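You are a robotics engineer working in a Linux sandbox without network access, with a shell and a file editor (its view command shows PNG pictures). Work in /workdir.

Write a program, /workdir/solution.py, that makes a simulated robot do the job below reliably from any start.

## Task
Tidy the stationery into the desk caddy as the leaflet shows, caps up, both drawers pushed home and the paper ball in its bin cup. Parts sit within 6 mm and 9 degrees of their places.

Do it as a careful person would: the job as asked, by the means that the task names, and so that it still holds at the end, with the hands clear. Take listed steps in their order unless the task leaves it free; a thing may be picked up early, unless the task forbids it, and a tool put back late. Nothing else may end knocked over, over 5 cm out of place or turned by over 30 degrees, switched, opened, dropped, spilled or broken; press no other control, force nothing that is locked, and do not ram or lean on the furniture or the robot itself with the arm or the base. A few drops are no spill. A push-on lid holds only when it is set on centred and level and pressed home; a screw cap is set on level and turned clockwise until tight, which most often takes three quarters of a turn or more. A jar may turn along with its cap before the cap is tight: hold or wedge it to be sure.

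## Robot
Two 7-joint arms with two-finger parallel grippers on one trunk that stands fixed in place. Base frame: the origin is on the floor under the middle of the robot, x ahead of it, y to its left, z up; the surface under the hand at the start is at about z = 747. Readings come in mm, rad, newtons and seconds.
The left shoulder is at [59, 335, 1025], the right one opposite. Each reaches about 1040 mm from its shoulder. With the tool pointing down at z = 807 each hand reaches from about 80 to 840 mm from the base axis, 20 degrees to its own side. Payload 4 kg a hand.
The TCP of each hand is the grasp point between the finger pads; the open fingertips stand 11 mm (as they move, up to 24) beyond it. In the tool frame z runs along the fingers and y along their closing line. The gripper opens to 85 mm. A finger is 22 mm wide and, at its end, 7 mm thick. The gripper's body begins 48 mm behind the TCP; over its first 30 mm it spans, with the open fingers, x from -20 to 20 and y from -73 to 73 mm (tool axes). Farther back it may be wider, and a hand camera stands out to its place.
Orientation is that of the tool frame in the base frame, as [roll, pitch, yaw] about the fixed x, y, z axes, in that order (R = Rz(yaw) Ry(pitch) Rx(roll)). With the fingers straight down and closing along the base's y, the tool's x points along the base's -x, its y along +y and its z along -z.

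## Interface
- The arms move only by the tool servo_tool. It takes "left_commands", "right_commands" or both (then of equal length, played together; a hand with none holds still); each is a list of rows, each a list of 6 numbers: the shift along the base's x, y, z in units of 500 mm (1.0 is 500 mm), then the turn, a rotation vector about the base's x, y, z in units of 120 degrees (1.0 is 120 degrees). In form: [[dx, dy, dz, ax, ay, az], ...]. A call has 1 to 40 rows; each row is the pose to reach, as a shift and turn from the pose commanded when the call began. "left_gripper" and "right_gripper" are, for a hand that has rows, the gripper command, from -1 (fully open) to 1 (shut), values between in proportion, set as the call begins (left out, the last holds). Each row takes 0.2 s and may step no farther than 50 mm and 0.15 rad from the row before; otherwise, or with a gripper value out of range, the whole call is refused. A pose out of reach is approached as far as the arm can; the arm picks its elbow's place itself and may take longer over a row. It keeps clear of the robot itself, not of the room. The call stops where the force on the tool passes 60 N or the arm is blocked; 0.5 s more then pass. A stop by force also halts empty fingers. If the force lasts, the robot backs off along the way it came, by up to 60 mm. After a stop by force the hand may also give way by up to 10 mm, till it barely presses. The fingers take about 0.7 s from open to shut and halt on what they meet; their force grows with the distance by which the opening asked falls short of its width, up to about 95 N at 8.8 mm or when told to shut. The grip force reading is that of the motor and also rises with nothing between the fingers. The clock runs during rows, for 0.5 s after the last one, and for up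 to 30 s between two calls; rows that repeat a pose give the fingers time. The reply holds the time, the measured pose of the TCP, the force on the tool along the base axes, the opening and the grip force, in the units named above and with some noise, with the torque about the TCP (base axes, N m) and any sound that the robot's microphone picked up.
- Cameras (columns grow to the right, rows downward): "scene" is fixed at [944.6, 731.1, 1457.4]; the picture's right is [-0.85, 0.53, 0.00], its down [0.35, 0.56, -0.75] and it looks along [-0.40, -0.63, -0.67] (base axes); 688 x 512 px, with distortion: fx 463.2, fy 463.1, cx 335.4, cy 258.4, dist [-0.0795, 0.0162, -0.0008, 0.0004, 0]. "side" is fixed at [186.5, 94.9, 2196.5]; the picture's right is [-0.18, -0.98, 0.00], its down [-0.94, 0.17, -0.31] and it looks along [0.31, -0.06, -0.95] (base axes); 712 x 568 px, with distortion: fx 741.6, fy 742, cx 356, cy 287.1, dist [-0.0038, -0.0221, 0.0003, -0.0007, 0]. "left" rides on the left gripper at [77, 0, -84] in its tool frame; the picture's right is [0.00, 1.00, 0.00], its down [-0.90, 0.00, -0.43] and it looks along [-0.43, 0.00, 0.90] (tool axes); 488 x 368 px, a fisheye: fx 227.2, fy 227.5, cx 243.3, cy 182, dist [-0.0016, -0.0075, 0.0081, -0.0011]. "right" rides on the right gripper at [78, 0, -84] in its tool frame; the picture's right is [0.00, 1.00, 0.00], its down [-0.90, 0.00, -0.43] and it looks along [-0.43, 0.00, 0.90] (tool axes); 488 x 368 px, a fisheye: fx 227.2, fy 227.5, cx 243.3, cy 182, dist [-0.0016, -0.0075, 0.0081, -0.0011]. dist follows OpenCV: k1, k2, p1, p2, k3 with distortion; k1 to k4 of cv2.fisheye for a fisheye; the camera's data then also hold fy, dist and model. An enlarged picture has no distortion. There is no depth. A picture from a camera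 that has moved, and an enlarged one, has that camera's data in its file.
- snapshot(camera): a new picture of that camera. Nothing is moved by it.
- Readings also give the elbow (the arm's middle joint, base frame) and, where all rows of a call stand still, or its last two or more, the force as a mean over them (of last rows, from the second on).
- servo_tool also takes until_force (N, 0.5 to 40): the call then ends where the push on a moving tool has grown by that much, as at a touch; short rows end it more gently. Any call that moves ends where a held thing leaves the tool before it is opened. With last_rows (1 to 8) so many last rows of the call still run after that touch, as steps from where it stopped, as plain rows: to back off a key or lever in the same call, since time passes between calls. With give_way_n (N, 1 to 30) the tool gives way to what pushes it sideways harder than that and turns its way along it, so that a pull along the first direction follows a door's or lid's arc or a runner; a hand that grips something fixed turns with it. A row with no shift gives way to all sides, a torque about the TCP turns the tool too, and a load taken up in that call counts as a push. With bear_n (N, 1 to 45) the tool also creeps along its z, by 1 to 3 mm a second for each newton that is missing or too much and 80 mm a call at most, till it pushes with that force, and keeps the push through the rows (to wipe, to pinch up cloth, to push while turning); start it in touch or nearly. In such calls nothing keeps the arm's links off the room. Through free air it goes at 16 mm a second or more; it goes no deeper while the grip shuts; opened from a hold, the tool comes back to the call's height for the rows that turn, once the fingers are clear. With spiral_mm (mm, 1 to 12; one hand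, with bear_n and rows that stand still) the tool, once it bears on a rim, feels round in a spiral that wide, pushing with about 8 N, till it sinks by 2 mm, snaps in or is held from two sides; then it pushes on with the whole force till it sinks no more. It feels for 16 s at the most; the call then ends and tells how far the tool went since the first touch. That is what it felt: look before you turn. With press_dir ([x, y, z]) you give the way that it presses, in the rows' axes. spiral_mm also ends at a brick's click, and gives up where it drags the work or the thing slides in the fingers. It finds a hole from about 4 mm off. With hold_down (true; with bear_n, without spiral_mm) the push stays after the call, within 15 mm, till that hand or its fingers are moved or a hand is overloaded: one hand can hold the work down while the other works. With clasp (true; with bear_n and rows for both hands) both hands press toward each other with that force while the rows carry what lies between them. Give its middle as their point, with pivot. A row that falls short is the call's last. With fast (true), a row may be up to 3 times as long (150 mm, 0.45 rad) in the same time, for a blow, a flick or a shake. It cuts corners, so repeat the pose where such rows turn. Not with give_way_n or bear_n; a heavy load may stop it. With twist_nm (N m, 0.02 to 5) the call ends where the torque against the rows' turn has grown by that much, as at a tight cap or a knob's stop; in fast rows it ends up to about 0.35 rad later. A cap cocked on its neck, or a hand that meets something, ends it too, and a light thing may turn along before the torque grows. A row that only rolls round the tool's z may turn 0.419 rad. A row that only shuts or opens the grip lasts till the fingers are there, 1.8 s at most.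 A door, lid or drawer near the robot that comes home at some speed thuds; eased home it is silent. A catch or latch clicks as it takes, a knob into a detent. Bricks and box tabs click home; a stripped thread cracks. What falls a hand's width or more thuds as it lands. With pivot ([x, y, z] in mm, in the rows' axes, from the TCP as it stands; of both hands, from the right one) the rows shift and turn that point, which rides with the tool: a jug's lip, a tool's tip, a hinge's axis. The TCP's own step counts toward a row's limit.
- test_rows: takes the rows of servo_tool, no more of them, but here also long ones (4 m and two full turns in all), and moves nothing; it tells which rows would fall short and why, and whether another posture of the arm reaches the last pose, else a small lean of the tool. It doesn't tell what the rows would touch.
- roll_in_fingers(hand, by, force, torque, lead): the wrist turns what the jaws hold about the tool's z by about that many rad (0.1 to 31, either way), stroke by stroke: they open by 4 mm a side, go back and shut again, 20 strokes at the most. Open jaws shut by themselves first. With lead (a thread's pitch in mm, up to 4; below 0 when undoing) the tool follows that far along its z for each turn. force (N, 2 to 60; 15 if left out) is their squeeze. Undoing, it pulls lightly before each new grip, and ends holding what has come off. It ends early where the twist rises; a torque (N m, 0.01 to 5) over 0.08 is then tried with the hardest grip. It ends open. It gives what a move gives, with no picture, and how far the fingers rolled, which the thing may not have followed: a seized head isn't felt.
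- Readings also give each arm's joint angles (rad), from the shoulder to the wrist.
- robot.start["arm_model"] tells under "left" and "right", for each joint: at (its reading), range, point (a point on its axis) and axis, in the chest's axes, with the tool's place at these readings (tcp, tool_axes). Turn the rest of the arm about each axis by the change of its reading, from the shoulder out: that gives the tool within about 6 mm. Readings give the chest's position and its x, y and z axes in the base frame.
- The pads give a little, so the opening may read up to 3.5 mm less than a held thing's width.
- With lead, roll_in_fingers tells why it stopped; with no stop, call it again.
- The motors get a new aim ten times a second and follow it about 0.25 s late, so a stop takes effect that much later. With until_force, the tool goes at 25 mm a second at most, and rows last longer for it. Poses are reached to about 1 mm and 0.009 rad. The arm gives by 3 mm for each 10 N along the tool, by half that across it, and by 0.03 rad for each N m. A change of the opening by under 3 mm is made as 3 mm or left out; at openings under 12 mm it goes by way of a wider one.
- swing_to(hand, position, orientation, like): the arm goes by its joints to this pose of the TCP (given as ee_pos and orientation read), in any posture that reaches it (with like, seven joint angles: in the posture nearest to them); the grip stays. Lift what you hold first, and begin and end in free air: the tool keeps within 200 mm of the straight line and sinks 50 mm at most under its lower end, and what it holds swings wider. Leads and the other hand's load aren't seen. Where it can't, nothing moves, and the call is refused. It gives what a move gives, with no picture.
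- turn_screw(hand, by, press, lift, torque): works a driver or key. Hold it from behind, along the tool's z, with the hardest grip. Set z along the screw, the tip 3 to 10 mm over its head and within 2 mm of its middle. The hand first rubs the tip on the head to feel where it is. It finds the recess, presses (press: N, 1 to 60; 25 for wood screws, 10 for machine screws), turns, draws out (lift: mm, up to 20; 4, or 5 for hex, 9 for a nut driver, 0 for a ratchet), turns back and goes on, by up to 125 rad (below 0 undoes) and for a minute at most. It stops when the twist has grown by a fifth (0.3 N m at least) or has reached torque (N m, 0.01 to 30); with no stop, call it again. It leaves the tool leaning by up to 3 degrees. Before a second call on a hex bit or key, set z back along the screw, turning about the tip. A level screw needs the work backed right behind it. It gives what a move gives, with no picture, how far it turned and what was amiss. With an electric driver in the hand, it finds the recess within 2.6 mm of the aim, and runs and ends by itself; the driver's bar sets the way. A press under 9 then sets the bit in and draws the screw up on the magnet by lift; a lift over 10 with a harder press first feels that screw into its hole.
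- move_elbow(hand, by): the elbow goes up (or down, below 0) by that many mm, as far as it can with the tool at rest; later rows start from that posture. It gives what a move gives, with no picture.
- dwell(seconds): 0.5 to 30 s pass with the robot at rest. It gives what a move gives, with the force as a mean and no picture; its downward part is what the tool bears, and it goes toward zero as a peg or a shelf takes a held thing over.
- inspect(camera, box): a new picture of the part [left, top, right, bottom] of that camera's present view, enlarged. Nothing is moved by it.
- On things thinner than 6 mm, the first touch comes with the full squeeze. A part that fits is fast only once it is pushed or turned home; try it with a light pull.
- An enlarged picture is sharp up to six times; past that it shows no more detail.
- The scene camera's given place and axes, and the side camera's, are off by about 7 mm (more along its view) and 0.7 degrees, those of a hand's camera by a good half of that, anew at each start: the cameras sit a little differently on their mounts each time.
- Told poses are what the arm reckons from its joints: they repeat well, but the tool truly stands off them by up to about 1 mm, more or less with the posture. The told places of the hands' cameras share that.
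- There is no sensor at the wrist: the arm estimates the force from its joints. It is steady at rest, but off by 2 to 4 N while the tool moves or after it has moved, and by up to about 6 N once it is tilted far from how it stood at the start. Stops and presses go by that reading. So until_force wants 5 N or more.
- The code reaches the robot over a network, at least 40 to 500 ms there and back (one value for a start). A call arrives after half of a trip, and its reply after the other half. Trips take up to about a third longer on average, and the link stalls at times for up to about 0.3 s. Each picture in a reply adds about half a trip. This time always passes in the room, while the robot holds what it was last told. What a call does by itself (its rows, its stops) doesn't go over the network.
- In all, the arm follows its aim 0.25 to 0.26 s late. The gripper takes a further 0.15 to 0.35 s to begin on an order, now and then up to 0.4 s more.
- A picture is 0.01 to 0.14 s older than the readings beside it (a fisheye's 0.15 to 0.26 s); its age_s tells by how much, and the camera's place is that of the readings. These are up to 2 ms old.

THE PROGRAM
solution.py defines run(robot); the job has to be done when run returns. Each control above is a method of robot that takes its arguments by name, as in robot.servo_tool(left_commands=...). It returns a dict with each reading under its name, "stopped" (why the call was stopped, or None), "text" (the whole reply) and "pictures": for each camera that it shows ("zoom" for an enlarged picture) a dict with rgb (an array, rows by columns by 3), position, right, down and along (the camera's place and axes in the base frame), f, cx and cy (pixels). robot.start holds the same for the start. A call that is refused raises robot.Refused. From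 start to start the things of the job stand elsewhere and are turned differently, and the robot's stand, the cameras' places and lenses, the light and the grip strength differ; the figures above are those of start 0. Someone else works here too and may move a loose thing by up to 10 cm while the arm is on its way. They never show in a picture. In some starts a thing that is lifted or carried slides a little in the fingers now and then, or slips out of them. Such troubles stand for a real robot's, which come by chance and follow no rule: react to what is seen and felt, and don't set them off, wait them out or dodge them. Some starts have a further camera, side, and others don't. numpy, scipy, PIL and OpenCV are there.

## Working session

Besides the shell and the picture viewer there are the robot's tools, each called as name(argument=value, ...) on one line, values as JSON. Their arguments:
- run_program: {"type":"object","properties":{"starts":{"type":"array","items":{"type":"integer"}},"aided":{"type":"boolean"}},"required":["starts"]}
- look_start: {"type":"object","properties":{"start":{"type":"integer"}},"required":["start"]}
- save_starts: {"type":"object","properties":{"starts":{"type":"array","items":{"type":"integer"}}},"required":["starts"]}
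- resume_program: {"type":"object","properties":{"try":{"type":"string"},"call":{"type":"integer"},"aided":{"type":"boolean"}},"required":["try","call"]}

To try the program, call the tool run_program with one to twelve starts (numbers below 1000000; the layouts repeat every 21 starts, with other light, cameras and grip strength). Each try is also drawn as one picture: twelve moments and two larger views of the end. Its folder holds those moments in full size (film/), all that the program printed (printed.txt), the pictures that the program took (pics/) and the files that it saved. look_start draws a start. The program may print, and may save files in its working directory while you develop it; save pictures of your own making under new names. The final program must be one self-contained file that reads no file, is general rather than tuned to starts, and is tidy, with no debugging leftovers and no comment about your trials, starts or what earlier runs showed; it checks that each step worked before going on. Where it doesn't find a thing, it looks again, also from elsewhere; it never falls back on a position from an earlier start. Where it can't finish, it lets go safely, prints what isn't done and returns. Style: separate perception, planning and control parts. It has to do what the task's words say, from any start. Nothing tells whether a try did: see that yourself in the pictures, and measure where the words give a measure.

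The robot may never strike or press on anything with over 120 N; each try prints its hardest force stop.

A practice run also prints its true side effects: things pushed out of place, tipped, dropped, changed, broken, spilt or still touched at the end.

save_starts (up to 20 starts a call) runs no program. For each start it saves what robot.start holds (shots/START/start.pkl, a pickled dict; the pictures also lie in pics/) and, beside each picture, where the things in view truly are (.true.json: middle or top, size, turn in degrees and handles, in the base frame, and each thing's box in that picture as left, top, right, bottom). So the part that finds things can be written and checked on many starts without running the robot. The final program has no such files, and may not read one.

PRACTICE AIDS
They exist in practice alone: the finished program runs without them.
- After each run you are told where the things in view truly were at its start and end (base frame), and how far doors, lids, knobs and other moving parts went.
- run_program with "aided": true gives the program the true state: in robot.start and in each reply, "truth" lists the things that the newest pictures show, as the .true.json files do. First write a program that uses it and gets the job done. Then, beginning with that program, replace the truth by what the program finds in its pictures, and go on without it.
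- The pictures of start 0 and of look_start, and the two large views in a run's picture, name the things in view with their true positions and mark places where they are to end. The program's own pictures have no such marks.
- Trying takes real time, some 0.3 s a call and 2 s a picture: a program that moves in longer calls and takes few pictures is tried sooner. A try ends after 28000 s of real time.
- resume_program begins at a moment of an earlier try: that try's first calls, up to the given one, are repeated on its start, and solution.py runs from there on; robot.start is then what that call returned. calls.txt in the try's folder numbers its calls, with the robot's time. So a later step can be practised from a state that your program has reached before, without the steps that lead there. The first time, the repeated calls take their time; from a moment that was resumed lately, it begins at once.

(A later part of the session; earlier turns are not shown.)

```bash
cd /workdir && cat src/44_plan.py
```

```text
@dataclass
class Stop:
    """A pose at which a part is taken up or let go, with the offsets by which it leaves there."""
    pose: np.ndarray
    cost: float = 0.0
    out: float = None     # in the caddy: how far short of its seat
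    lane: np.ndarray = None


@dataclass
class Reach:
    """One hand at one stop."""
    stop: Stop
    side: str
    tool: np.ndarray
    width: float


@dataclass
class Hold:
    """A part in a hand, with its pose in the tool's frame."""
    side: str
    part: Thing
    inside: np.ndarray
    width: float


class Planner:
    """Finds how to get a part to a goal, by way of the desk where one grip can't do it."""

    REGRIP = 2.5

    def __init__(self, arms, desk):
        self.arms, self.desk = arms, desk
        self._grips = {}

    def grips(self, part):
        if part not in self._grips:
            self._grips[part] = all_grips(part)
        return self._grips[part]

    def seats(self, part):
        """The stops in the caddy. A drawer may be let go part way in, the ball above the cup's floor."""
        return [Stop(self.desk.seat(part, out), 0.01 * out, out) for out in part.kind.outs]

    def spots(self, part, shunned, count=12):
        """Free places on the desk that both hands reach well, spread apart and away from the shunned solids."""
        desk = self.desk
        hull = cv2.convexHull(desk.ground.astype(np.float32))
        points = grid(np.arange(360, 760, 20), np.arange(-540, 541, 20), [desk.level + 15])
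        points = points[[cv2.pointPolygonTest(hull, tuple(point[:2]), True) > -30 for point in points]]
        room, apart = (solids.clearance(as_balls(points, part.radius), most)
                       for solids, most in ((desk.obstacles(part), 90), (shunned, 120)))
        costs = 0.008 * (90 - room) + 0.02 * (120 - apart) + 0.001 * np.linalg.norm(points[:, :2] - (500, 0), axis=1)
        chosen = []
        for i in np.argsort(costs):
            spread = all(np.linalg.norm(points[i] - points[j]) > 75 for j in chosen)
            if min(room[i], apart[i]) > 4 and len(chosen) < count and spread:
                chosen.append(i)
        return points[chosen] - 15 * EZ, costs[chosen]

    def rests(self, part, shunned=Solids()):
        """The stops at which a part may be set down on the desk."""
        kind, stops = part.kind, []
        spots, costs = self.spots(part, shunned)
        level = kind.slides and part.pose[2, 2] > 0.9
        for rank, up in enumerate(kind.ups[:1 if level else kind.steady]):
            count = 12 // min(kind.turns, 12) if abs(up[2]) else 12
            for pose in part.resting(up, np.arange(count) * np.pi / 6):
                stops += [Stop(shifted(pose, spot), cost + 0.3 * (rank > 0)) for spot, cost in zip(spots, costs)]
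        return stops

    def lane(self, part, stop, ignored=()):
        """The offsets along which a part leaves a stop for free air; None if something stands in that way."""
        desk, corners = self.desk, [np.zeros(3)]
        if stop.out is not None:
            corners.append(desk.way(part) * (part.kind.depth * part.scale - stop.out + 14))
        around, skin = desk.obstacles(part, *ignored), part.skin(stop.pose)
        for rise in range(0 if corners[-1][2] else 45, 150, 15):
            top = corners[-1] + rise * EZ
            if around.clearance(skin + np.r_[top, 0]).min() > 10:
                break
        lane = np.array(corners + [top])
        if stop.out is not None:
            swept = skin + as_balls(along(lane, 12))[:, None]
            seated = [other for other in desk.parts if other.seated]
            if desk.solids(part, desk.caddy, *seated, *ignored).clearance(swept).min() < 5:
                return None
        return lane

    def rate(self, arm, tools, widths, lane, solids, opening=2 * GAP):
        """Postures at the lane's end and their costs, for a hand that works at each of the tool poses."""
        joints, costs = np.zeros((len(tools), 2 * len(arm.SWIVELS), 7)), np.full((len(tools), 2 * len(arm.SWIVELS)), np.inf)
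        back = -tools[:, None, :3, 2] * np.linspace(0, BACK_OFF, 4)[:, None] * (opening > 0)
        offsets = np.broadcast_to(along(lane, 18), (len(tools),) + along(lane, 18).shape)
        room, alive = np.full(len(tools), 8.0), np.arange(len(tools))
        for extra, shifts in ((opening, back[:, :1]), (opening, back[:, 1:]), (0, offsets)):
            balls = carried(tools[alive], hand_balls(widths[alive] + extra))[:, None] + as_balls(shifts[alive])[:, :, None]
            floor = np.min(balls[..., 2] - balls[..., 3], (1, 2), initial=np.inf) - self.desk.level
            room[alive] = np.minimum(room[alive], solids.clearance(balls, 8).min((1, 2), initial=8))
            alive = alive[(room[alive] > 0.8) & (floor > 0.8)]
        if len(alive):
            poses = [shifted(tools[alive], shift) for shift in (back[alive, -1], *lane)]
            found, strains = (np.array(column) for column in zip(*map(arm.postures, poses)))
            strain = strains.max(0) + 0.3 * np.ptp(found, axis=0).max(-1) ** 2
            strain[np.ptp(found, axis=0).max(-1) > 1.1] = np.inf
            strain[solids.clearance(arm.link_balls(found[1])[1], 15).min(-1) < 12] = np.inf
            joints[alive], costs[alive] = found[-1], strain + 1.5 * (1 - room[alive, None] / 8) ** 2
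        return joints, costs

    def guess(self, part, grips, stops):
        """A lower bound on the cost of each twin of each grip of each hand at each stop."""
        held = part.kind.twins[:, None] @ grips.tools
        low = carried(held, hand_balls(grips.widths)[:, LOWEST])
        bounds = np.full((len(stops), len(self.arms)) + held.shape[:2], np.inf, np.float32)
        for bound, stop in zip(bounds, stops):
            down = held[..., :3, 2] @ -stop.pose[2, :3]
            fit_ = down > -0.1
            fit_[fit_] = np.min(low[fit_] @ np.r_[stop.pose[2, :3], -1], -1) + stop.pose[2, 3] > self.desk.level + 0.8
            tools = stop.pose @ held[fit_]
            for row, arm in zip(bound, self.arms.values()):
                span = np.linalg.norm(arm.wrist(tools) - arm.shoulder, axis=-1)
                row[fit_] = np.where(span < arm.reach, 0.8 * (1 - down[fit_]) + (span / arm.reach) ** 12, np.inf)
            yield bound

    def push(self, drawer, stroke, ignored=()):
        """The cost, the side and the pose of the tool with shut fingers that best push a drawer home over a stroke."""
        desk = self.desk
        tools, way = desk.seat(drawer) @ pushes(drawer), desk.way(drawer)
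        heights = tools[:, 2, 3] + fingertip(0) * tools[:, 2, 2] - desk.level
        lane = np.array([np.zeros(3), stroke * way, stroke * way + 50 * EZ])
        costs = [self.rate(arm, tools, np.zeros(len(tools)), lane, desk.obstacles(drawer, *ignored), 0)[1].min(-1)
                 + 1.5 * np.abs(0.3 + tools[:, :3, 2] @ way) + 0.03 * heights for arm in self.arms.values()]
        hand, best = np.unravel_index(np.argmin(costs), np.shape(costs))
        return np.min(costs), list(self.arms)[hand], tools[best]

    def effort(self, part, ignored=()):
        """What it would cost to get a part into its seat if the ignored parts weren't there."""
        reaches, cost = self.plan(part, self.seats(part), ignored=ignored)
        if reaches and part.kind.slides:
            cost += self.push(part, reaches[-1].stop.out + 12, ignored)[0]
        return cost

    def blockers(self, part):
        """The fewest loose parts that have to go before a part can get to its seat; None if that doesn't help."""
        if np.isfinite(self.effort(part)):
            return []
        mouth = self.desk.seat(part, 100)[:3, 3]
        going = sorted((other for other in self.desk.loose() if other is not part),
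                       key=lambda other: -min(np.linalg.norm(other.middle - site) for site in (mouth, part.middle)))
        cost = self.effort(part, going)
        if not np.isfinite(cost):
            return None
        for other in list(going):
            fewer = [each for each in going if each is not other]
            if self.effort(part, fewer) <= cost + self.REGRIP + 1:
                going = fewer
        return going[::-1]

    def awkwardness(self, poses):
        """By how many mm the work at the caddy would be too far off, or too near the leaflet, at each of the poses."""
        desk = self.desk
        points = apply(poses, np.r_[grid((-75, 75), (-45, 45), [50]), grid((-30, 30), [FRONT - 90], [20])])
        shoulders = np.array([arm.shoulder for arm in self.arms.values()])
        spans = np.linalg.norm(points[:, :, None, :2] - shoulders[:, :2], axis=-1)
        room = (desk.leaflet + desk.unseen).clearance(as_balls(points), 130)
        return np.max([spans.min(-1) - 800, spans.max(-1) - 960, 125 - room], (0, 2))

    def haul(self):
        """The poses through which to drag the caddy to a handier place, by the least way and past the fewest parts."""
        desk, caddy = self.desk, self.desk.caddy
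        cup = apply(caddy.pose, [np.r_[CUP, 0] * caddy.scale])[0]
        moves = grid(np.arange(-240, 81, 20), np.arange(-200, 201, 20), [0], np.radians(np.arange(-90, 91, 10)))
        moves = moves[:, None] * np.linspace(0, 1, 7)[:, None]
        paths = frame(turn(EZ, moves[..., 3]), cup + moves[..., :3]) @ shifted(caddy.pose, -cup)
        costs = np.linalg.norm(apply(paths[:, -1], [caddy.shape.centre])[:, 0] - caddy.middle, axis=1) / 50
        costs += 2 * np.abs(moves[:, -1, 3]) + self.awkwardness(paths[:, -1]).clip(0) / 8
        best = np.argsort(costs)[:120]
        costs = costs[best] + [1.5 * len(self.swept(path)[0]) for path in paths[best]]
        return paths[best[costs.argmin()]]

    def swept(self, path):
        """The loose parts that lie in the room that the caddy needs along a path, and that room."""
        solids = sum((self.desk.caddy.shape.solids.placed(pose, self.desk.caddy.scale) for pose in path[1:]),
                     self.desk.footprint(path[-1]))
        return [part for part in self.desk.loose() if solids.clearance(part.skin(part.pose), 9).min() < 8], solids

    def handle(self, path):
        """The side, and the tool's pose in the caddy's frame, that best drag the caddy along a path."""
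        desk, grips = self.desk, cup_grips(self.desk.caddy)
        riding, widths = [part for part in desk.parts if part.seated], np.full(len(grips), CUP_WALL)
        lane, costs = np.array([np.zeros(3), 10 * EZ]), []
        for arm in self.arms.values():
            rated = [self.rate(arm, path[0] @ grips, widths, lane, desk.obstacles(desk.caddy))]
            rated += [self.rate(arm, pose @ grips, widths, lane, desk.obstacles(desk.caddy, *riding)) for pose in path[3::3]]
            joints, strains = (np.array(column) for column in zip(*rated))
            costs.append(np.min(strains.max(0) + 0.3 * np.ptp(joints, axis=0).max(-1) ** 2, -1) + grips[:, 2, 2])
        if not np.isfinite(np.min(costs)):
            raise Setback("no hand can drag the caddy")
        hand, best = np.unravel_index(np.argmin(costs), np.shape(costs))
        return list(self.arms)[hand], grips[best]

    def plan(self, part, goals, hold=None, ignored=()):
        """The reaches, in turn taking up and letting go, that bring the part to one of the goals, and their cost."""
        if not goals:
            return None, np.inf
        grips, solids = self.grips(part), self.desk.obstacles(part, *ignored)
        if hold:
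            grips = grips + Grips(inverse(hold.inside)[None], np.array([hold.width]), np.zeros(1))
        search = Regrips(self, part, grips, solids, ignored)
        start = None if hold else search.add([Stop(part.pose)])[0]
        first = np.full((len(self.arms), len(grips.costs)), np.inf if hold else 0.0)
        if hold:
            first[list(self.arms).index(hold.side), -1] = 0
        ends = search.add(goals)
        reaches, cost = search.best(start, first.ravel(), [], ends)
        if cost > self.REGRIP + 3:
            between = search.add(self.rests(part))
            reaches, cost = search.best(start, first.ravel(), between, ends)
        return reaches, cost


def along(corners, step):
    """Points at most a step apart on the lines through the corners."""
    pieces = [np.linspace(a, b, int(np.linalg.norm(b - a) / step) + 2)[1:] for a, b in zip(corners, corners[1:])]
    return np.concatenate([corners[:1], *pieces])


class Regrips:
    """A cheapest-way search over stops and holds (a hand with a grip) that checks only what it comes to use."""

    def __init__(self, planner, part, grips, solids, ignored):
        self.planner, self.part, self.grips, self.solids, self.ignored = planner, part, grips, solids, ignored
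        self.stops = []
        self.costs = np.zeros((0, len(planner.arms) * len(grips.costs)), np.float32)
        self.twins = np.zeros(self.costs.shape, np.int8)     # the best twin, or -1 while unchecked
        self.hold_costs = np.tile(grips.costs, len(planner.arms)).astype(np.float32)
        self.bounds = []

    def add(self, stops):
        costs = [bound.min(1).ravel() for bound in self.planner.guess(self.part, self.grips, stops)]
        self.costs = np.r_[self.costs, np.reshape(costs, (-1, self.costs.shape[1]))]
        self.twins = np.r_[self.twins, np.full((len(stops), self.costs.shape[1]), -1, np.int8)]
        self.stops += stops
        return list(range(len(self.stops) - len(stops), len(self.stops)))

    def check(self, index, holds):
        """Replaces the guessed costs of some holds at a stop by the true ones."""
        stop, count = self.stops[index], len(self.grips.costs)
        if stop.lane is None:
            stop.lane = self.planner.lane(self.part, stop, self.ignored)
        if stop.lane is None:
            self.costs[index], self.twins[index] = np.inf, 0
            return
        bounds = next(self.planner.guess(self.part, self.grips, [stop]))
        for hand, arm in enumerate(self.planner.arms.values()):
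            grips = holds[holds // count == hand] % count
            costs = bounds[hand][:, grips]
            twin, column = np.nonzero(np.isfinite(costs))
            tools = stop.pose @ self.part.kind.twins[twin] @ self.grips.tools[grips[column]]
            costs[twin, column] += self.planner.rate(arm, tools, self.grips.widths[grips[column]], stop.lane,
                                                     self.solids)[1].min(-1)
            self.costs[index, hand * count + grips] = costs.min(0)
            self.twins[index, hand * count + grips] = costs.argmin(0)

    def cheapest(self, start, first, between, ends):
        """The cheapest chain as things are known: its links (stop, hold, cost of each hold there) and its cost."""
        fixed = np.array([stop.cost for stop in self.stops], np.float32)[:, None]
        so_far = [(first if start is None else self.costs[start]) + self.hold_costs]
        arrivals, middle = [], self.costs[between]
        for _ in range(3 if between else 0):
            arrivals.append((so_far[-1] + middle).min(1, keepdims=True) + fixed[between] + self.planner.REGRIP)
            so_far.append((arrivals[-1] + middle).min(0) + self.hold_costs)
        totals = np.array(so_far)[:, None] + (self.costs[ends] + fixed[ends])
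        layer, end, hold = np.unravel_index(totals.argmin(), totals.shape)
        links = [(ends[end], hold, totals[layer, end])]
        for layer in range(layer, 0, -1):
            row = np.argmin(arrivals[layer - 1][:, 0] + middle[:, hold])
            links.append((between[row], hold, links[-1][2] - so_far[layer] + middle[row] + self.hold_costs))
            hold = np.argmin(so_far[layer - 1] + middle[row])
            links.append((between[row], hold, so_far[layer - 1] + middle[row]))
        if start is not None:
            links.append((start, hold, links[-1][2]))
        return links[::-1], totals.min()

    def best(self, start, first, between, ends):
        for _ in range(400):
            with np.errstate(invalid="ignore"):
                links, cost = self.cheapest(start, first, between, ends)
            unchecked = [link for link in links if self.twins[link[:2]] < 0]
            if not np.isfinite(cost):
                break
            if not unchecked:
                return [self.reach(index, hold) for index, hold, _ in links], float(cost)
            outer = [link for link in unchecked if link[0] not in between]
            for index, hold, merits in outer or unchecked:
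                open_ = np.flatnonzero((self.twins[index] < 0) & np.isfinite(merits))
                batch = (300 if outer else 60) // int(np.sqrt(self.part.kind.turns))
                self.check(index, np.union1d(open_[np.argsort(merits[open_])[:batch]], [hold]))
        return None, np.inf

    def reach(self, index, hold):
        hand, grip = divmod(hold, len(self.grips.costs))
        stop = self.stops[index]
        tool = stop.pose @ self.part.kind.twins[self.twins[index, hold]] @ self.grips.tools[grip]
        return Reach(stop, list(self.planner.arms)[hand], tool, self.grips.widths[grip])
```

```bash
cd /workdir && cat src/60_hands.py
```

```text
# ======================================================================================
# Control
# ======================================================================================

SIDES = ("left", "right")
OTHER = dict(zip(SIDES, SIDES[::-1]))
HOLDING = 1.5    # N of grip force that tell of something between the fingers


class Hands:
    """The robot's arms, fingers and hand cameras."""

    def __init__(self, robot):
        self.robot, self.reading = robot, robot.start
        self.arms = {side: Arm(side, robot.start) for side in SIDES}
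        self.cameras = {side: Camera() for side in SIDES}
        self.lenses = {side: robot.start["pictures"][side] for side in SIDES}
        self.aims = {side: self.pose(side) for side in SIDES}
        self.settled = True

    def pose(self, side):
        return told_pose(self.reading, side)

    def joints(self, side):
        return np.array(self.reading[side + "_joint angles"])

    def width(self, side):
        return self.reading[side + "_gripper_width"]

    def pinch(self, side):
        return self.reading[side + "_finger_force"]

    def eye(self, side):
        return (self.pose(side) @ self.arms[side].camera)[:3, 3]

    def balls(self, side):
        links = self.arms[side].link_balls(self.joints(side))[1]
        return np.r_[carried(self.pose(side), hand_balls(self.width(side))), links]

    def _command(self, control, **arguments):
        """Gives why the robot stopped short, if it did."""
        try:
            self.reading = control(**arguments)
        except self.robot.Refused as refusal:
            dev_refused(self, arguments, refusal)  #DEV
            raise Refusal(f"the robot refused a move: {refusal}") from None
        self.settled = False
        dev_reply(self, control, arguments)  #DEV
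        return self.reading["stopped"]

    def _aimed(self, side, target, stopped):
        """Reckons the commanded pose, which rows count from; the tool scatters round it by about a millimetre."""
        missed = step_between(target, self.pose(side))
        self.aims[side] = nudged(target, missed * (1 if stopped or np.linalg.norm(missed[:3]) > 2 else 0.3))
        return stopped

    def swing(self, side, joints, tool):
        angles = Rotation.from_matrix(tool[:3, :3]).as_euler("xyz")
        return self._aimed(side, tool, self._command(self.robot.swing_to, hand=side, position=tool[:3, 3].tolist(),
                                                     orientation=angles.tolist(), like=joints.tolist()))

    def line(self, side, target, pace, force):
        """Moves the tool straight to a pose by `pace` mm a row, ending at a push of `force` N if one is given."""
        step = step_between(self.aims[side], target)
        count = min(int(max(np.linalg.norm(step[:3]), 150 * np.linalg.norm(step[3:])) / pace) + 1, 40)
        rows = np.linspace(0, 1, count + 1)[1:, None] * step / np.repeat([500, np.radians(120)], 3)
        arguments = {side + "_commands": rows.tolist()} | ({"until_force": force} if force else {})
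        return self._aimed(side, target, self._command(self.robot.servo_tool, **arguments))

    def grip(self, side, width):
        arguments = {side + "_commands": [[0.0] * 6], side + "_gripper": float(np.clip(1 - width / 42.5, -1, 1))}
        if self._command(self.robot.servo_tool, **arguments):
            self._command(self.robot.servo_tool, **arguments)
            self.aims[side] = self.pose(side)

    def pixels(self, side, points):
        """Where points appear in the whole fisheye picture."""
        lens = self.lenses[side]
        x, y, z = apply(inverse(self.pose(side) @ self.arms[side].camera), points).T
        angle = np.arctan2(np.hypot(x, y), z)
        return lens["f"] * angle[:, None] * unit(np.c_[x, y]) + (lens["cx"], lens["cy"])

    def in_sight(self, side, points):
        pixels = self.pixels(side, points)
        middle = np.array(self.lenses[side]["rgb"].shape[1::-1]) / 2
        return np.all(np.abs(pixels - middle) < np.minimum(middle - 4, 200), 1)

    def picture(self, side, box, distance):
        """An enlarged view of a box of the fisheye picture, for things about that far away."""
        if not self.settled:
            self._command(self.robot.dwell, seconds=0.5)
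            self.settled = True
        reply = self.robot.inspect(camera=side, box=[int(edge) for edge in box])
        dev_picture(reply)  #DEV
        balls = np.concatenate([self.balls(each) for each in SIDES])
        return View(reply["pictures"]["zoom"], self.pose(side), self.cameras[side], balls, distance)

    def zoom(self, side, points):
        """An enlarged view of the points from where the hand is."""
        size = np.array(self.lenses[side]["rgb"].shape[1::-1])
        pixels = self.pixels(side, points).clip(np.maximum(size / 2 - 200, 0), np.minimum(size / 2 + 200, size))
        half = np.clip(np.ptp(pixels, axis=0).max() / 2 + 6, 38, size.min() / 2 - 10)
        middle = ((pixels.min(0) + pixels.max(0)) / 2).clip(half, size - half)
        return self.picture(side, np.r_[middle - half, middle + half], np.linalg.norm(points.mean(0) - self.eye(side)))


class Mover:
    """Moves the hands clear of the things on the desk and of each other, and keeps track of what is held."""

    STRIDE = 0.9    # rad of a joint in one swing, so that the arm keeps to the planned way

    def __init__(self, hands, desk):
        self.hands, self.desk = hands, desk
        self.hold = None

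    def holds(self, side):
        return self.hold is not None and self.hold.side == side

    def router(self, side, apart=0.0):
        """A router for one arm that keeps `apart` mm further off the other one; None leaves that one out."""
        hands, load, away = self.hands, hand_balls(self.hands.width(side)), []
        if self.holds(side):
            load, away = np.r_[load, self.hold.part.skin(self.hold.inside)], [self.hold.part]
        solids = self.desk.obstacles(*away)
        if apart is not None:
            other = OTHER[side]
            solids += hands.arms[other].solids(hands.joints(other), hands.width(other)).placed(np.eye(4), 1, apart)
        return Router(hands.arms[side], load, solids, self.desk.level)

    def _move(self, move, side, *arguments):
        """Makes a move, with which the held part rides along unless it leaves the fingers; gives what stopped it."""
        for _ in range(2):
            before = self.hands.pose(side)
            stopped = move(side, *arguments)
            if self.holds(side):
                self.hold.part.pose = self.hands.pose(side) @ self.hold.inside
                self.check_hold(step_between(self.hands.pose(side), before)[:3] / 2)
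            if not stopped or "left the tool" not in stopped:
                break
        return stopped

    def check_hold(self, back=np.zeros(3)):
        """Gives the held part up as lost, about that far back on its way, if the fingers no longer feel it."""
        hold = self.hold
        if self.hands.pinch(hold.side) < HOLDING:
            self.hold, hold.part.pose = None, shifted(hold.part.pose, back)
            hold.part.lose()
            self.hands.grip(hold.side, hold.width + 2 * GAP)
            raise Setback(f"the {hold.part.kind.name} slipped out of the fingers")

    def line(self, side, target, pace=15.0, force=None, within=2.5):
        """Moves straight to a pose and makes good what is missed of it; gives whether a touch ended the move."""
        for _ in range(3):
            stopped = self._move(self.hands.line, side, target, pace, force)
            if stopped and not force:
                raise Setback(f"the {side} arm was stopped: {stopped}")
            distance, angle = gap(self.hands.pose(side), target)
            if stopped or distance + angle < within:
                return bool(stopped)
        if distance + angle > within + 3:
            raise Setback(f"the {side} hand fell {distance:.0f} mm short")
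        return False

    def rise(self, side):
        """Lifts the hand into free air."""
        gate = self.router(side).gate(self.hands.pose(side))
        if gap(gate, self.hands.pose(side))[0] > 1:
            self.line(side, gate, within=4)

    def follow(self, side, route, tool):
        """Swings through the postures of a route that ends with the tool at a pose; gives False if that is refused."""
        for via in route:
            stride, start = self.STRIDE, self.hands.joints(side)
            while start is not via:
                count = int(np.abs(via - start).max() / stride) + 1
                joints = via if count == 1 else start + (via - start) / count
                pose = tool if joints is route[-1] else self.hands.arms[side].forward(joints)[0]
                try:
                    if stopped := self._move(self.hands.swing, side, joints, pose):
                        raise Setback(f"the {side} arm was stopped: {stopped}")
                    start = joints
                except Refusal:
                    if stride < self.STRIDE:
                        return False
                    stride /= 3
        return True

    def travel(self, side, tools, joints, apart=0.0, tries=3):
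        """Goes to the first of some tool poses, each with a rough posture, that it finds a way to."""
        self.rise(side)
        router = self.router(side)
        joints, exact = self.hands.arms[side].solve(tools, joints)
        rooms = self.router(side, apart).room(joints)
        roomy = rooms > np.minimum(self.router(side, None).hand_room(tools) - 1, Router.MARGIN - 5)
        for i in np.flatnonzero(exact & roomy)[:tries]:
            route = router.route(self.hands.joints(side), joints[i])
            if route and self.follow(side, route, tools[i]):
                return True
        return False

    def go(self, side, poses):
        """Goes to the first of the tool poses, in a posture from which straight moves lead through the others."""
        arm = self.hands.arms[side]
        gate = self.router(side, None).gate(poses[0])
        joints, costs = arm.postures(np.array([gate, *poses]))
        links = self.router(side, None).solids.clearance(arm.link_balls(joints)[1], 20).min((0, 2))
        costs = np.r_[costs[:1].clip(0, 6), costs[1:]].max(0) + 0.5 * np.ptp(joints, axis=0).max(-1) ** 2
        costs += Router.length(self.hands.joints(side), joints[0]) / 2500 + 0.1 * (20 - links)
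        order = np.argsort(costs)[:np.count_nonzero(costs < costs.min() + 2.5)]
        gates = np.broadcast_to(gate, (len(order), 4, 4))
        if not len(order) or not self.travel(side, gates[:1], joints[0, order[:1]], 60):
            if not self.holds(OTHER[side]):
                self.park(OTHER[side], gate)
            if not len(order) or not self.travel(side, gates, joints[0, order]):
                raise Setback(f"no way for the {side} hand")
        if gap(gate, poses[0])[0] > 1:
            self.line(side, poses[0])

    def park(self, side, busy=None):
        """Takes a hand up and out to its own side, away from a tool pose where the other one will work."""
        arm = self.hands.arms[side]
        places = grid((260, 360, 460), arm.outward * np.array([330, 450, 560]), self.desk.level + np.array([330, 450]))
        tools = frame(np.diag([1.0, -1, -1]), places)
        free = self.router(side, None).hand_room(tools) > Router.MARGIN
        places, tools = places[free], tools[free]
        joints, costs = arm.postures(tools)
        costs += Router.length(self.hands.joints(side), joints) / 2500
        if busy is not None:
            costs += np.clip(600 - np.linalg.norm(places[:, :2] - busy[:2, 3], axis=1), 0, None)[:, None] / 40
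        place, posture = np.unravel_index(np.argsort(costs, None)[:np.count_nonzero(np.isfinite(costs))], costs.shape)
        if not self.travel(side, tools[place], joints[place, posture]):
            raise Setback(f"no way to park the {side} hand")

    def hidden(self, points, eyes, sides, sought):
        """Which points the arms of those sides, or things other than the sought ones, hide from each eye."""
        solids = self.desk.solids(*sought, grow=-1)
        balls = np.concatenate([self.hands.balls(side) for side in sides])
        return np.reshape([solids.hides(points, eye) | balls_hide(balls, points, eye) for eye in eyes], (-1, len(points)))

    def unseen(self, side, points, *sought):
        """The share of the points that a hand's camera can't see from where it is."""
        return np.mean(self.hidden(points, [self.hands.eye(side)], SIDES, sought)[0] | ~self.hands.in_sight(side, points))

    def face(self, points, sought, wish, sides, distances, staying):
        """Brings the camera of one of the hands to see the points on the sought things; gives its side.

        `wish` rates sights from the points to an eye; `staying` is what it costs to look from where a hand is.
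        """
        hands, centre, options = self.hands, (points.min(0) + points.max(0)) / 2, []

        def merit(eyes, hidden):
            return 6 * hidden + np.linalg.norm(eyes - centre, axis=1) / 220 + wish(unit(eyes - centre))

        for side in sides:
            arm = hands.arms[side]
            options.append((merit(hands.eye(side)[None], self.unseen(side, points, *sought))[0] + staying, side, None, None))
            tools, eyes = viewpoints(arm, centre, distances)
            joints, costs = arm.postures(tools.reshape(-1, 4, 4))
            costs = 0.5 * costs + Router.length(hands.joints(side), joints) / 1300 + 0.5
            useful = np.isfinite(costs).reshape(len(eyes), -1).any(1)
            merits = np.full(len(eyes), np.inf)
            merits[useful] = merit(eyes[useful], self.hidden(points, eyes[useful], [OTHER[side]], sought).mean(1))
            costs += np.repeat(merits, tools.shape[1])[:, None]
            best = np.argsort(costs, None)[:min(700, np.count_nonzero(np.isfinite(costs)))]
            pose, posture = np.unravel_index(best, costs.shape)
            roomy = self.router(side, 35).room(joints[pose, posture]) > Router.MARGIN
            options += [(costs[i, j], side, tools.reshape(-1, 4, 4)[i], joints[i, j])
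                        for i, j in zip(pose[roomy][:12], posture[roomy])]
        for _, side, tool, joints in sorted(options, key=lambda option: option[0]):
            if tool is None or self.travel(side, tool[None], joints[None]):
                return side
```

```bash
cd /workdir && cat src/70_scout.py
```

```text
# ======================================================================================
# The job
# ======================================================================================

class Scout:
    """Moves the hand cameras about to find the things and to keep the beliefs about them true."""

    SURE = 0.45     # the grade from which a thing counts as found
    THERE = 0.42    # the support from which a thing counts as being where it is expected
    SEARCH_ORDER = ("punch", "stapler", "memo block", "staple box", "paste stick", "green marker", "orange marker",
                    "black drawer", "tape", "grey drawer", "correction fluid", "paper ball")
    AREA = np.array([(300, -720), (980, 700)])

    def __init__(self, hands, mover, desk):
        self.hands, self.mover, self.desk = hands, mover, desk

    def look(self, points, sought, wish, sides=SIDES, distances=(230, 300, 400), staying=0.0):
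        sides = [side for side in sides if not self.mover.holds(side)]
        return self.hands.zoom(self.mover.face(points, sought, wish, sides, distances, staying), points)

    def survey(self, height=480):
        """Overlapping views of the desk from above."""
        views = []
        for side in (side for side in SIDES if not self.mover.holds(side)):
            arm = self.hands.arms[side]
            for x, y, tilt in ((480, 90, 15), (720, 90, 28), (720, 280, 28), (720, 470, 28), (480, 280, 15), (480, 470, 15)):
                axes = turn(EY, -np.radians(tilt)) @ np.diag([1.0, -1, -1])
                eye = np.array([x, arm.outward * y, self.desk.level + height])
                self.mover.go(side, [frame(axes, eye - axes @ arm.camera[:3, 3])])
                views.append(self.hands.picture(side, (144, 10, 344, 210), height + 20))
        return views

    def explore(self):
        """Finds the leaflet, the caddy and the parts, and how the cameras truly sit."""
        desk, tiles = self.desk, self.survey()
        for camera in self.hands.cameras.values():
            camera.white = np.median([view.image[::8, ::8] for view in tiles if view.camera is camera], (0, 1, 2))
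        desk.leaflet = find_leaflet(tiles, desk.level) or Solids()
        self.find_caddy(tiles)
        self.calibrate()
        parts, grades = sorted(desk.parts, key=lambda part: self.SEARCH_ORDER.index(part.kind.name)), {}
        for part in parts:
            part.scale = desk.caddy.scale
            for grades[part], part.pose in self.candidates(part, tiles, self.AREA, part.kind.ups[:1])[:1]:
                part.known = True
            dev_note('tiles', part, round(grades.get(part, 0), 2))  #DEV
        for part in parts:
            doubtful = grades.get(part, 0) < 0.6 or part.kind.name in self.SEARCH_ORDER[-2:]
            if doubtful and not (part.known and self.examine(part)):
                self.search(part, tiles, self.AREA)
        desk.fence()

    def find_caddy(self, tiles):
        desk, ranked = self.desk, []
        for pose in sightings(desk.caddy, tiles, desk.leaflet, *self.AREA, desk.level, [EZ])[:3]:
            guess = Thing(desk.caddy.kind, pose)
            views = [view for view in tiles if view.shows(guess.middle[None], desk.leaflet)[0]]
            fit([guess], views, {guess: doubt(10, (0.5, 0.5, 3), 0.03)} | fresh_errors(views, 2, 0.3),
                desk.leaflet, (8, 5, 3, 1.5))
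            ranked.append((grade(guess, views, desk.leaflet), guess))
            fresh_errors(views)
        dev_note('caddy', None, [round(c[0], 2) for c in ranked])  #DEV
        if not ranked:
            raise Setback("the caddy isn't to be seen")
        best = best_first(ranked)[0][1]
        desk.caddy.pose, desk.caddy.scale = best.pose, best.scale
        desk.caddy.known = desk.caddy.oriented = True

    def calibrate(self):
        """Measures the caddy, the desk's height and the cameras' mounts together, from widely differing views."""
        desk, caddy, views = self.desk, self.desk.caddy, []
        for side in SIDES[::-1]:
            own = []
            for distances in ((330, 400), (450, 520), (300, 360), (380, 480)):
                own.append(self.look(caddy.outside(), [caddy], unlike(own, caddy.middle), [side], distances, 9))
            self.mover.park(side, caddy.pose)
            views += own
        fit([caddy], views, {caddy: doubt(10, (0.5, 0.5, 2), 0.03)} | fresh_errors(views, 2, 0.3),
            desk.leaflet, (8, 5, 3, 1.5, 0.8))
        mounts = {camera: doubt(3, 0.45) for camera in self.hands.cameras.values()}
        fit([caddy], views, {caddy: doubt(3, (0.3, 0.3, 2), 0.01)} | mounts | fresh_errors(views),
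            desk.leaflet, (5, 3, 1.5, 0.8, 0.5))
        desk.level = apply(caddy.pose, grid((-85, 85), (-65, 65), [0]) * caddy.scale)[:, 2].min()
        dev_note('calibrated', caddy, round(support(caddy, views, desk.leaflet), 2), desk.level, [step_between(np.eye(4), c.pose) * [1, 1, 1, 57, 57, 57] for c in self.hands.cameras.values()])  #DEV
        dev_show('cal', [caddy], views, desk.leaflet)  #DEV

    def others(self, thing):
        """The solids that may hide a thing."""
        return self.desk.solids(thing, grow=0.5)

    def rank(self, thing, poses, views, reaches=(4, 2, 1, 0.5), measure=grade):
        """Each pose of a resting thing fitted to the views, with its grade, the best first."""
        others, ranked = self.others(thing), []
        for pose in poses:
            guess = Thing(thing.kind, pose, thing.scale)
            seen = views if len(views) < 5 else best_views(guess.middle, views, others, 4)
            tilt = 2.0 if guess.solids().bounds()[0][2] > self.desk.level + 3 else 0.2
            fit([guess], seen, {guess: doubt((5, 5, 0.7), (tilt, tilt, 6))}, others, reaches)
            ranked.append((measure(guess, seen, others), guess.pose))
        return best_first(ranked)

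    def candidates(self, thing, views, area, ups, level=None):
        poses = sightings(thing, views, self.others(thing), *area, level or self.desk.level, ups)
        return self.rank(thing, poses, views, (4, 2, 1.2))

    def examine(self, thing):
        """Looks closely at a resting thing, settles its pose and which way round it lies; gives whether it is there."""
        first = unlike([], thing.middle) if thing.oriented else along_axis(thing.broadside, 45)
        views = [self.look(thing.outside(8), [thing], first)]
        while True:
            views.append(self.look(thing.outside(8), [thing], unlike(views, thing.middle)))
            if thing.oriented:
                ranked = self.rank(thing, [thing.pose], views, measure=support)
                if ranked[0][0] < 0.65:
                    ranked = best_first(ranked + self.rank(thing, shoves(thing, views), views, measure=support))[:1]
            else:
                ranked = self.rank(thing, thing.nearby(), views)
                ranked = [ranked[0], *(entry for entry in ranked if likeness_gap(thing, entry[1], ranked[0][1])[1] > 90)]
            best, thing.pose = ranked[0]
            dev_note('examine', thing, thing.oriented, [round(c[0], 2) for c in ranked])  #DEV
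            clear = best > self.SURE and all(other < best - 0.04 for other, _ in ranked[1:])
            if clear or len(views) == 4 or best < 0.6 * self.SURE:
                dev_show('examine', [thing], views, self.others(thing))  #DEV
                thing.known = thing.oriented = best > self.SURE
                thing.strayed &= not thing.known
                return thing.known

    def search(self, thing, views, area):
        """Seeks a thing on any of its sides, on the desk and on the caddy, and examines the likeliest places."""
        desk, ups = self.desk, thing.kind.ups
        tries = [(area, ups[:1], None), (area, ups[1:], None)]
        if thing is not desk.caddy:
            top = np.clip(np.array(desk.caddy.solids().bounds())[:, :2], *area)
            tries += [(top, ups, desk.caddy.pose[2, 3] + height) for height in (TRAY, CADDY_TOP, FLOOR)]
        last, doubtful = thing.pose, []
        thing.known = thing.oriented = False
        for attempt in [*tries, None]:
            ranked = self.candidates(thing, views, *attempt)[:2] if attempt else best_first(doubtful)[:3]
            dev_note('search', None, thing.kind.name, [(round(c[0], 2), c[1][:3, 3].round()) for c in ranked])  #DEV
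            for score, pose in ranked:
                if score > (self.SURE if attempt else 0.2):
                    thing.pose, thing.known = pose, True
                    if self.examine(thing):
                        return True
                    thing.pose = last
                elif attempt:
                    doubtful.append((score, pose))
        return False

    def find(self, thing):
        """Finds a thing that isn't where it was thought to be: near there first, then anywhere."""
        if thing.strayed:
            place, reach = np.r_[thing.middle[:2], self.desk.level + 15], 100 + min(thing.radius, 60)
            points, views = place + reach * grid((-1, 0, 1), (-1, 0, 1), [0]), []
            for _ in range(2):
                views.append(self.look(points, [], from_above(unlike(views, place)), distances=(390, 450)))
            if self.search(thing, views, np.array([place[:2] - reach, place[:2] + reach])):
                return
        if not self.search(thing, self.survey(), self.AREA):
            thing.strayed = False
            raise Setback(f"the {thing.kind.name} isn't to be seen")

    def locate(self, thing):
        """Makes sure of a resting thing's pose, seeking it if it has gone."""
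        if thing.known and not self.examine(thing):
            thing.lose()
        if not thing.known:
            self.find(thing)
        if thing is self.desk.caddy:
            self.desk.follow_caddy()

    def glance(self, thing, side):
        """A resting thing's pose as one camera sees it from where it is; None if the thing isn't there."""
        view = self.hands.zoom(side, thing.outside(6))
        score, pose = self.rank(thing, [thing.pose], [view], (3, 1.5, 0.8), support)[0]
        distance, angle = likeness_gap(thing, pose, thing.pose)
        dev_note('glance', thing, round(score, 2), round(distance, 1), round(angle, 1))  #DEV
        dev_show('glance', [Thing(thing.kind, pose, thing.scale)], [view], self.others(thing))  #DEV
        return pose if score > self.THERE and distance < 4 and angle < 6 else None

    def audit(self, part):
        """Checks those things round a part and round the caddy that the cameras can see from where they are."""
        desk = self.desk
        for thing in [desk.caddy, *desk.loose()]:
            near = min(np.linalg.norm(thing.middle - site.middle) for site in (part, desk.caddy)) < 260
            sides = [side for side in SIDES if self.mover.unseen(side, thing.outside(3), thing) < 0.3]
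            if thing is not part and near and sides and all(self.glance(thing, side) is None for side in sides):
                self.locate(thing)

    def measure_held(self, watching=False, caddy=False):
        """Measures how the part sits in the hand: by its own camera and, if `watching`, by the other one too.

        With `caddy`, the caddy is measured in the same views. Gives how far the part had slid (mm, degrees).
        """
        hands, desk, hold = self.hands, self.desk, self.mover.hold
        part, tool = hold.part, hands.pose(hold.side)
        things, points = ([part, desk.caddy], np.r_[part.outside(3), desk.mouth(part)]) if caddy else ([part], part.outside(8))
        views = [hands.zoom(hold.side, points)]
        if watching:
            views.append(self.look(points, [part], across_grip(tool, views[0].eye - points.mean(0)), staying=-0.4))

        def fitted(thing, pose):
            thing.pose = pose
            doubts = {part: doubt((3, 0.5, 3), (0.6, 4, 0.6), axes=tool[:3, :3])} | fresh_errors(views)
            if caddy:
                doubts[desk.caddy] = doubt((1.5, 1.5, 0.3), (0.05, 0.05, 0.5))
            fit(things, views, doubts, desk.solids(*things), (3, 1.5, 0.8, 0.5))
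            return support(thing, views, self.others(thing)), thing.pose

        def settle(thing, expected, rivals):
            """Fits a thing where it is expected and, if that isn't convincing, at rival poses; gives the support."""
            score, pose = fitted(thing, expected)
            if score > 0.6 or thing.kind.leeway > 10:
                return score
            thing.pose = expected
            ranked = [(score + 0.08, pose), *(fitted(thing, rival) for rival in rivals())]
            return fitted(thing, best_first(ranked)[0][1])[0]

        expected = tool @ hold.inside
        settle(part, expected, lambda: slips(part, tool, views))
        caddy_gone = caddy and settle(desk.caddy, desk.caddy.pose, lambda: shoves(desk.caddy, views)) < 0.6 * self.THERE
        hold.inside = inverse(tool) @ part.pose
        desk.follow_caddy()
        dev_note('held', part, round(support(part, views, self.others(part)), 2), step_between(expected, part.pose) * [1, 1, 1, 57, 57, 57], caddy and round(support(desk.caddy, views, self.others(desk.caddy)), 2))  #DEV
        dev_show('held', things, views, desk.solids(*things))  #DEV
        self.mover.check_hold()
        if caddy_gone:
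            desk.caddy.strayed = True
            raise Setback("the caddy isn't where it was")
        return likeness_gap(part, expected, part.pose)

    def measure_drawer(self, drawer):
        """Measures a drawer in its bay together with the caddy."""
        desk, points = self.desk, self.desk.mouth(drawer)
        views = [self.look(points, [drawer], along_axis(desk.caddy.pose[:3, 0], 55))]
        views.append(self.look(points, [drawer], unlike(views, points.mean(0))))
        doubts = {drawer: doubt((0.6, 3, 0.4), (0.4, 0.3, 0.6), axes=desk.caddy.pose[:3, :3]),
                  desk.caddy: doubt((2, 2, 0.3), (0.05, 0.05, 1))} | fresh_errors(views)
        fit([drawer, desk.caddy], views, doubts, desk.solids(drawer, desk.caddy), (4, 2, 1, 0.5))
        desk.settle(drawer)
        desk.follow_caddy()
        dev_note('drawer', drawer, np.round(desk.offset(drawer), 1), round(support(drawer, views, self.others(drawer)), 2))  #DEV
        dev_show('drawer', [drawer, desk.caddy], views, desk.solids(drawer, desk.caddy))  #DEV

    def review(self):
        """Looks over the caddy once more; a part that has left its place no longer counts as put away."""
        desk, caddy = self.desk, self.desk.caddy
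        self.locate(caddy)
        points, views = np.r_[caddy.outside(), caddy.middle + [80 * EZ]], []
        for _ in range(3):
            views.append(self.look(points, [caddy, *desk.parts], from_above(unlike(views, caddy.middle)), distances=(400,)))
        for part in (part for part in desk.parts if part.seated):
            if part.kind.slides:
                self.measure_drawer(part)
                continue
            score, pose = self.rank(part, [part.pose], views, (3, 1.5, 0.8), support)[0]
            dev_note('review', part, round(score, 2), np.round(likeness_gap(part, pose, part.pose), 1))  #DEV
            if score < self.THERE or likeness_gap(part, pose, part.pose)[0] > 3:
                self.locate(part)
                desk.settle(part)
        dev_show('review', desk.parts, views, caddy.solids())  #DEV
```

```bash
cd /workdir && cat src/80_job.py
```

```text
def backed(tool, distance=BACK_OFF):
    return shifted(tool, -distance * tool[:3, 2])


class Tidier:
    """Puts the parts away one by one, checking each step and trying again after a setback."""

    TOUCH = 8.0    # N at which a careful move ends
    TRIES = 7
    ROUNDS = 2

    def __init__(self, robot):
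        self.hands, self.desk = Hands(robot), Desk()
        self.mover = Mover(self.hands, self.desk)
        self.scout = Scout(self.hands, self.mover, self.desk)
        self.planner = Planner(self.hands.arms, self.desk)

    def tidy(self):
        if not dev_resume(self):  #DEV
          self.scout.explore()  #DEV
        #FINAL self.scout.explore()
        for _ in range(self.ROUNDS):
            for part in self.desk.parts:
                if not part.seated:
                    if dev_skip(part): continue  #DEV
                    dev_checkpoint(self, part)  #DEV
                    self.persist(self.put_away, part)
            self.let_go()
            self.persist(self.scout.review)
            if not [name for name in self.undone() if name in CONFIG.get('only', [name])]: return  #DEV
            if not self.undone():
                return

    def undone(self):
        return [part.kind.name for part in self.desk.parts if not part.seated]

    def persist(self, step, *arguments):
        """Tries a step until it works; before each try, finds again what has strayed."""
        for _ in range(self.TRIES):
            try:
                for thing in [self.desk.caddy, *self.desk.parts]:
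                    if thing.strayed:
                        self.scout.locate(thing)
                return step(*arguments)
            except Setback as setback:
                dev_note('SETBACK', arguments[0] if arguments else None, str(setback))  #DEV
                print(f"Setback: {setback}")

    def put_away(self, part):
        desk, scout, mover = self.desk, self.scout, self.mover
        if mover.hold and mover.hold.part is not part:
            self.let_go()
        if not mover.hold:
            scout.locate(part)
            scout.audit(part)
        if mover.hold or not (desk.at_home(part) or desk.in_bay(part)):
            self.clear_way(part)
            self.bring(part, lambda: self.planner.seats(part))
            if not part.kind.slides:
                part.pose = shifted(part.pose, -desk.offset(part)[0] * desk.way(part))
                scout.locate(part)
        if desk.in_bay(part):
            self.push_home(part)
        dev_note('DONE' if desk.at_home(part) else 'NOT HOME', part, np.round(desk.offset(part), 1))  #DEV
        if not desk.settle(part):
            raise Setback(f"the {part.kind.name} isn't home")

    def clear_way(self, part):
        """Moves aside the loose parts that keep a part from its seat, and the caddy if that isn't enough."""
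        if self.mover.hold:
            if self.planner.plan(part, self.planner.seats(part), self.mover.hold)[0]:
                return
            self.let_go()
            self.scout.locate(part)
        blockers = self.planner.blockers(part)
        if blockers is None:
            self.move_caddy()
            self.scout.locate(part)
            blockers = self.planner.blockers(part) or []
        self.set_aside(blockers, self.desk.footprint(self.desk.caddy.pose) + part.solids())

    def set_aside(self, parts, room):
        for part in parts:
            dev_note('blocker', part)  #DEV
            self.scout.locate(part)
            self.bring(part, lambda: self.planner.rests(part, room))

    def move_caddy(self):
        """Drags the caddy by its cup to where the hands can work on it."""
        hands, mover, caddy = self.hands, self.mover, self.desk.caddy
        self.scout.locate(caddy)
        path = self.planner.haul()
        dev_note('HAUL', caddy, step_between(path[0], path[-1]) * [1, 1, 1, 57, 57, 57])  #DEV
        if sum(gap(path[0], path[-1])) < 1:
            raise Setback("the caddy stands well, but a part can't be got into it")
        self.set_aside(*self.planner.swept(path))
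        side, grip = self.planner.handle(path)
        with self.fingers_round(caddy, side, path @ grip, CUP_WALL):
            hands.grip(side, 0)
            for tool in path[1:] @ grip:
                stuck = mover.line(side, shifted(tool, EZ), 6, 3 * self.TOUCH)
                caddy.pose = shifted(hands.pose(side), -EZ) @ inverse(grip)
                self.desk.follow_caddy()
                if stuck:
                    break
        self.open_and_back(side, CUP_WALL)
        self.scout.locate(caddy)
        dev_note('HAULED', caddy, step_between(path[-1], caddy.pose) * [1, 1, 1, 57, 57, 57])  #DEV

    def bring(self, part, goals):
        """Takes a part to one of the stops that `goals` lists, by way of the desk if need be."""
        for _ in range(10):
            reaches, cost = self.planner.plan(part, goals(), self.mover.hold)
            dev_plan(part, reaches, cost)  #DEV
            if not reaches:
                raise Setback(f"no way to move the {part.kind.name}")
            if not self.mover.hold:
                self.take(part, reaches[0])
            elif self.put(reaches[0]) and len(reaches) == 1:
                return
        raise Setback(f"the {part.kind.name} won't come to its place")

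    @contextmanager
    def fingers_round(self, thing, side, tools, width):
        """Brings open fingers round a thing at the first of some tool poses; a setback there takes them away again."""
        grip = inverse(thing.pose) @ tools[0]
        self.mover.rise(side)
        self.hands.grip(side, width + 2 * GAP)
        self.mover.go(side, [backed(tools[0]), *tools])
        pose = self.scout.glance(thing, side)
        if pose is None:
            raise Setback(f"the {thing.kind.name} isn't where it was")
        thing.pose = pose
        try:
            if self.mover.line(side, pose @ grip, 4, self.TOUCH, 1.5):
                raise Setback(f"the fingers met something at the {thing.kind.name}")
            yield
        except Setback:
            self.open_and_back(side, width)
            raise

    def open_and_back(self, side, width):
        self.mover.hold = None
        self.hands.grip(side, width + 2 * GAP)
        self.mover.line(side, backed(self.hands.pose(side)), 8)

    def take(self, part, reach):
        hands, side, rise = self.hands, reach.side, reach.stop.lane[-1]
        with self.fingers_round(part, side, [reach.tool, shifted(reach.tool, rise)], reach.width):
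            self.close(side, reach.width, part.kind.squeeze)
        self.mover.hold = Hold(side, part, inverse(hands.pose(side)) @ part.pose, reach.width)
        self.mover.line(side, shifted(hands.pose(side), rise), 10)
        self.scout.measure_held()

    def close(self, side, width, squeeze):
        """Closes the fingers on something of that width, no harder than it takes to hold it."""
        for short in (squeeze, squeeze + 3, 2 * squeeze + 2):
            self.hands.grip(side, width - short)
            if self.hands.pinch(side) > 3 * HOLDING:
                break
        if self.hands.pinch(side) < 2 * HOLDING or self.hands.width(side) > width + 4:
            raise Setback("the fingers didn't close on the part as they should")

    def put(self, reach):
        """Carries the held part to a stop and lets go; gives False if it has slid so that the plan no longer fits."""
        mover, hold, stop = self.mover, self.mover.hold, reach.stop
        goal = reach.tool @ hold.inside
        in_caddy = inverse(self.desk.caddy.pose) @ goal
        mover.go(hold.side, [*(shifted(reach.tool, offset) for offset in stop.lane[::-1]), backed(reach.tool)])
        if slid(self.scout.measure_held(True, stop.out is not None)):
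            return False
        if stop.out is None:
            mover.line(hold.side, shifted(goal, 4 * EZ) @ inverse(hold.inside), 4, self.TOUCH)
            mover.line(hold.side, shifted(goal, -0.5 * EZ) @ inverse(hold.inside), 1, self.TOUCH)
        else:
            inserted = False
            try:
                inserted = not slid(gap(goal, self.desk.caddy.pose @ in_caddy)) and self.insert(in_caddy, stop)
            finally:
                if mover.hold and not inserted:
                    self.draw_out()
            if not inserted:
                return False
        self.open_and_back(hold.side, hold.width)
        return True

    def insert(self, goal, stop):
        """Leads the held part to a pose in the caddy's frame under the eyes of both cameras; gives whether it got there."""
        mover, desk, hold = self.mover, self.desk, self.mover.hold
        part = hold.part
        depth = part.kind.depth * part.scale - stop.out

        def advance(short, pace, force=self.TOUCH):
            target = shifted(desk.caddy.pose @ goal, short * desk.way(part))
            return mover.line(hold.side, target @ inverse(hold.inside), pace, force)

        def watch():
            """How far the part is short of its goal and beside its way, and whether it has slid."""
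            slide = self.scout.measure_held(True, True)
            miss = part.pose[:3, 3] - (desk.caddy.pose @ goal)[:3, 3]
            dev_note('miss', None, round(miss @ desk.way(part) - depth, 1), step_between(desk.caddy.pose @ goal, part.pose) * [1, 1, 1, 57, 57, 57])  #DEV
            return miss @ desk.way(part), np.linalg.norm(np.cross(miss, desk.way(part))), slid(slide)

        if part.kind.slides:
            advance(depth + 14, 5)
            watch()
        for _ in range(5):
            advance(depth + 3, 4)
            _, beside, has_slid = watch()
            if has_slid:
                return False
            if beside > 0.4 * max(part.kind.leeway, 4):
                continue
            advance(max(depth - 7, 0), 1.5)
            short = watch()[0]
            dev_note('entered' if short < depth - 3 else 'JAM', None, round(short - depth, 1))  #DEV
            if short < depth - 3:
                if short > 5:
                    advance(4, 4)
                advance(-0.5, 1)
                return depth < 15 or watch()[0] < max(part.kind.leeway, 4, depth - 35)
            advance(depth + 5, 5, None)
        return False

    def draw_out(self):
        """Takes the held part straight back from its seat until it is clear of the caddy."""
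        side, part = self.mover.hold.side, self.mover.hold.part
        length = part.kind.depth * part.scale + 14 - self.desk.offset(part)[0]
        if length > 2:
            self.mover.line(side, shifted(self.hands.pose(side), length * self.desk.way(part)), 6)

    def let_go(self):
        """Sets down what is held: at a free place if there is a way to one, else straight below the hand."""
        mover = self.mover
        with suppress(Setback):
            if mover.hold:
                part = mover.hold.part
                self.bring(part, lambda: self.planner.rests(part))
        with suppress(Setback):
            if mover.hold:
                drop = mover.hold.part.solids().bounds()[0][2] - self.desk.level + 1
                mover.line(mover.hold.side, shifted(self.hands.pose(mover.hold.side), -drop * EZ), 4, self.TOUCH)
        if mover.hold:
            mover.hold.part.lose()
            self.open_and_back(mover.hold.side, mover.hold.width)

    def withdraw(self):
        """Leaves the hands empty and clear of everything."""
        with suppress(Setback):
            self.let_go()
        for side in SIDES:
            with suppress(Setback):
                self.mover.park(side, self.desk.caddy.pose)

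    def push_home(self, drawer):
        """Pushes a drawer in by its knob with the shut fingers, till it is seen to be at its stop."""
        mover, desk = self.mover, self.desk
        for past in (2.0, 3.0, 4.5):
            stroke, way = desk.offset(drawer)[0] + 12, desk.way(drawer)
            cost, side, tool = self.planner.push(drawer, stroke)
            if not np.isfinite(cost):
                raise Setback(f"no room to push the {drawer.kind.name}")
            mover.rise(side)
            self.hands.grip(side, 0)
            mover.go(side, [shifted(tool, stroke * way), tool])
            if not mover.line(side, shifted(tool, 3 * way), 4, self.TOUCH):
                mover.line(side, shifted(tool, -past * way), 0.8, 1.5 * self.TOUCH)
            out = (self.hands.pose(side) - tool)[:3, 3] @ way
            drawer.pose = desk.seat(drawer, max(out, 0))
            mover.line(side, shifted(tool, (out + 14) * way), 8)
            mover.rise(side)
            self.scout.measure_drawer(drawer)
            if drawer.seated or not desk.in_bay(drawer):
                return


def slid(slide):
    return slide[0] > 3.5 or slide[1] > 5


def run(robot):
    tidier = Tidier(robot)
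    try:
        tidier.tidy()
    except Setback as setback:
        print(f"Giving up: {setback}")
    finally:
        tidier.withdraw()
        undone = tidier.undone()
        print("Not done: " + ", ".join(undone) if undone else "All parts are in the caddy.")
```

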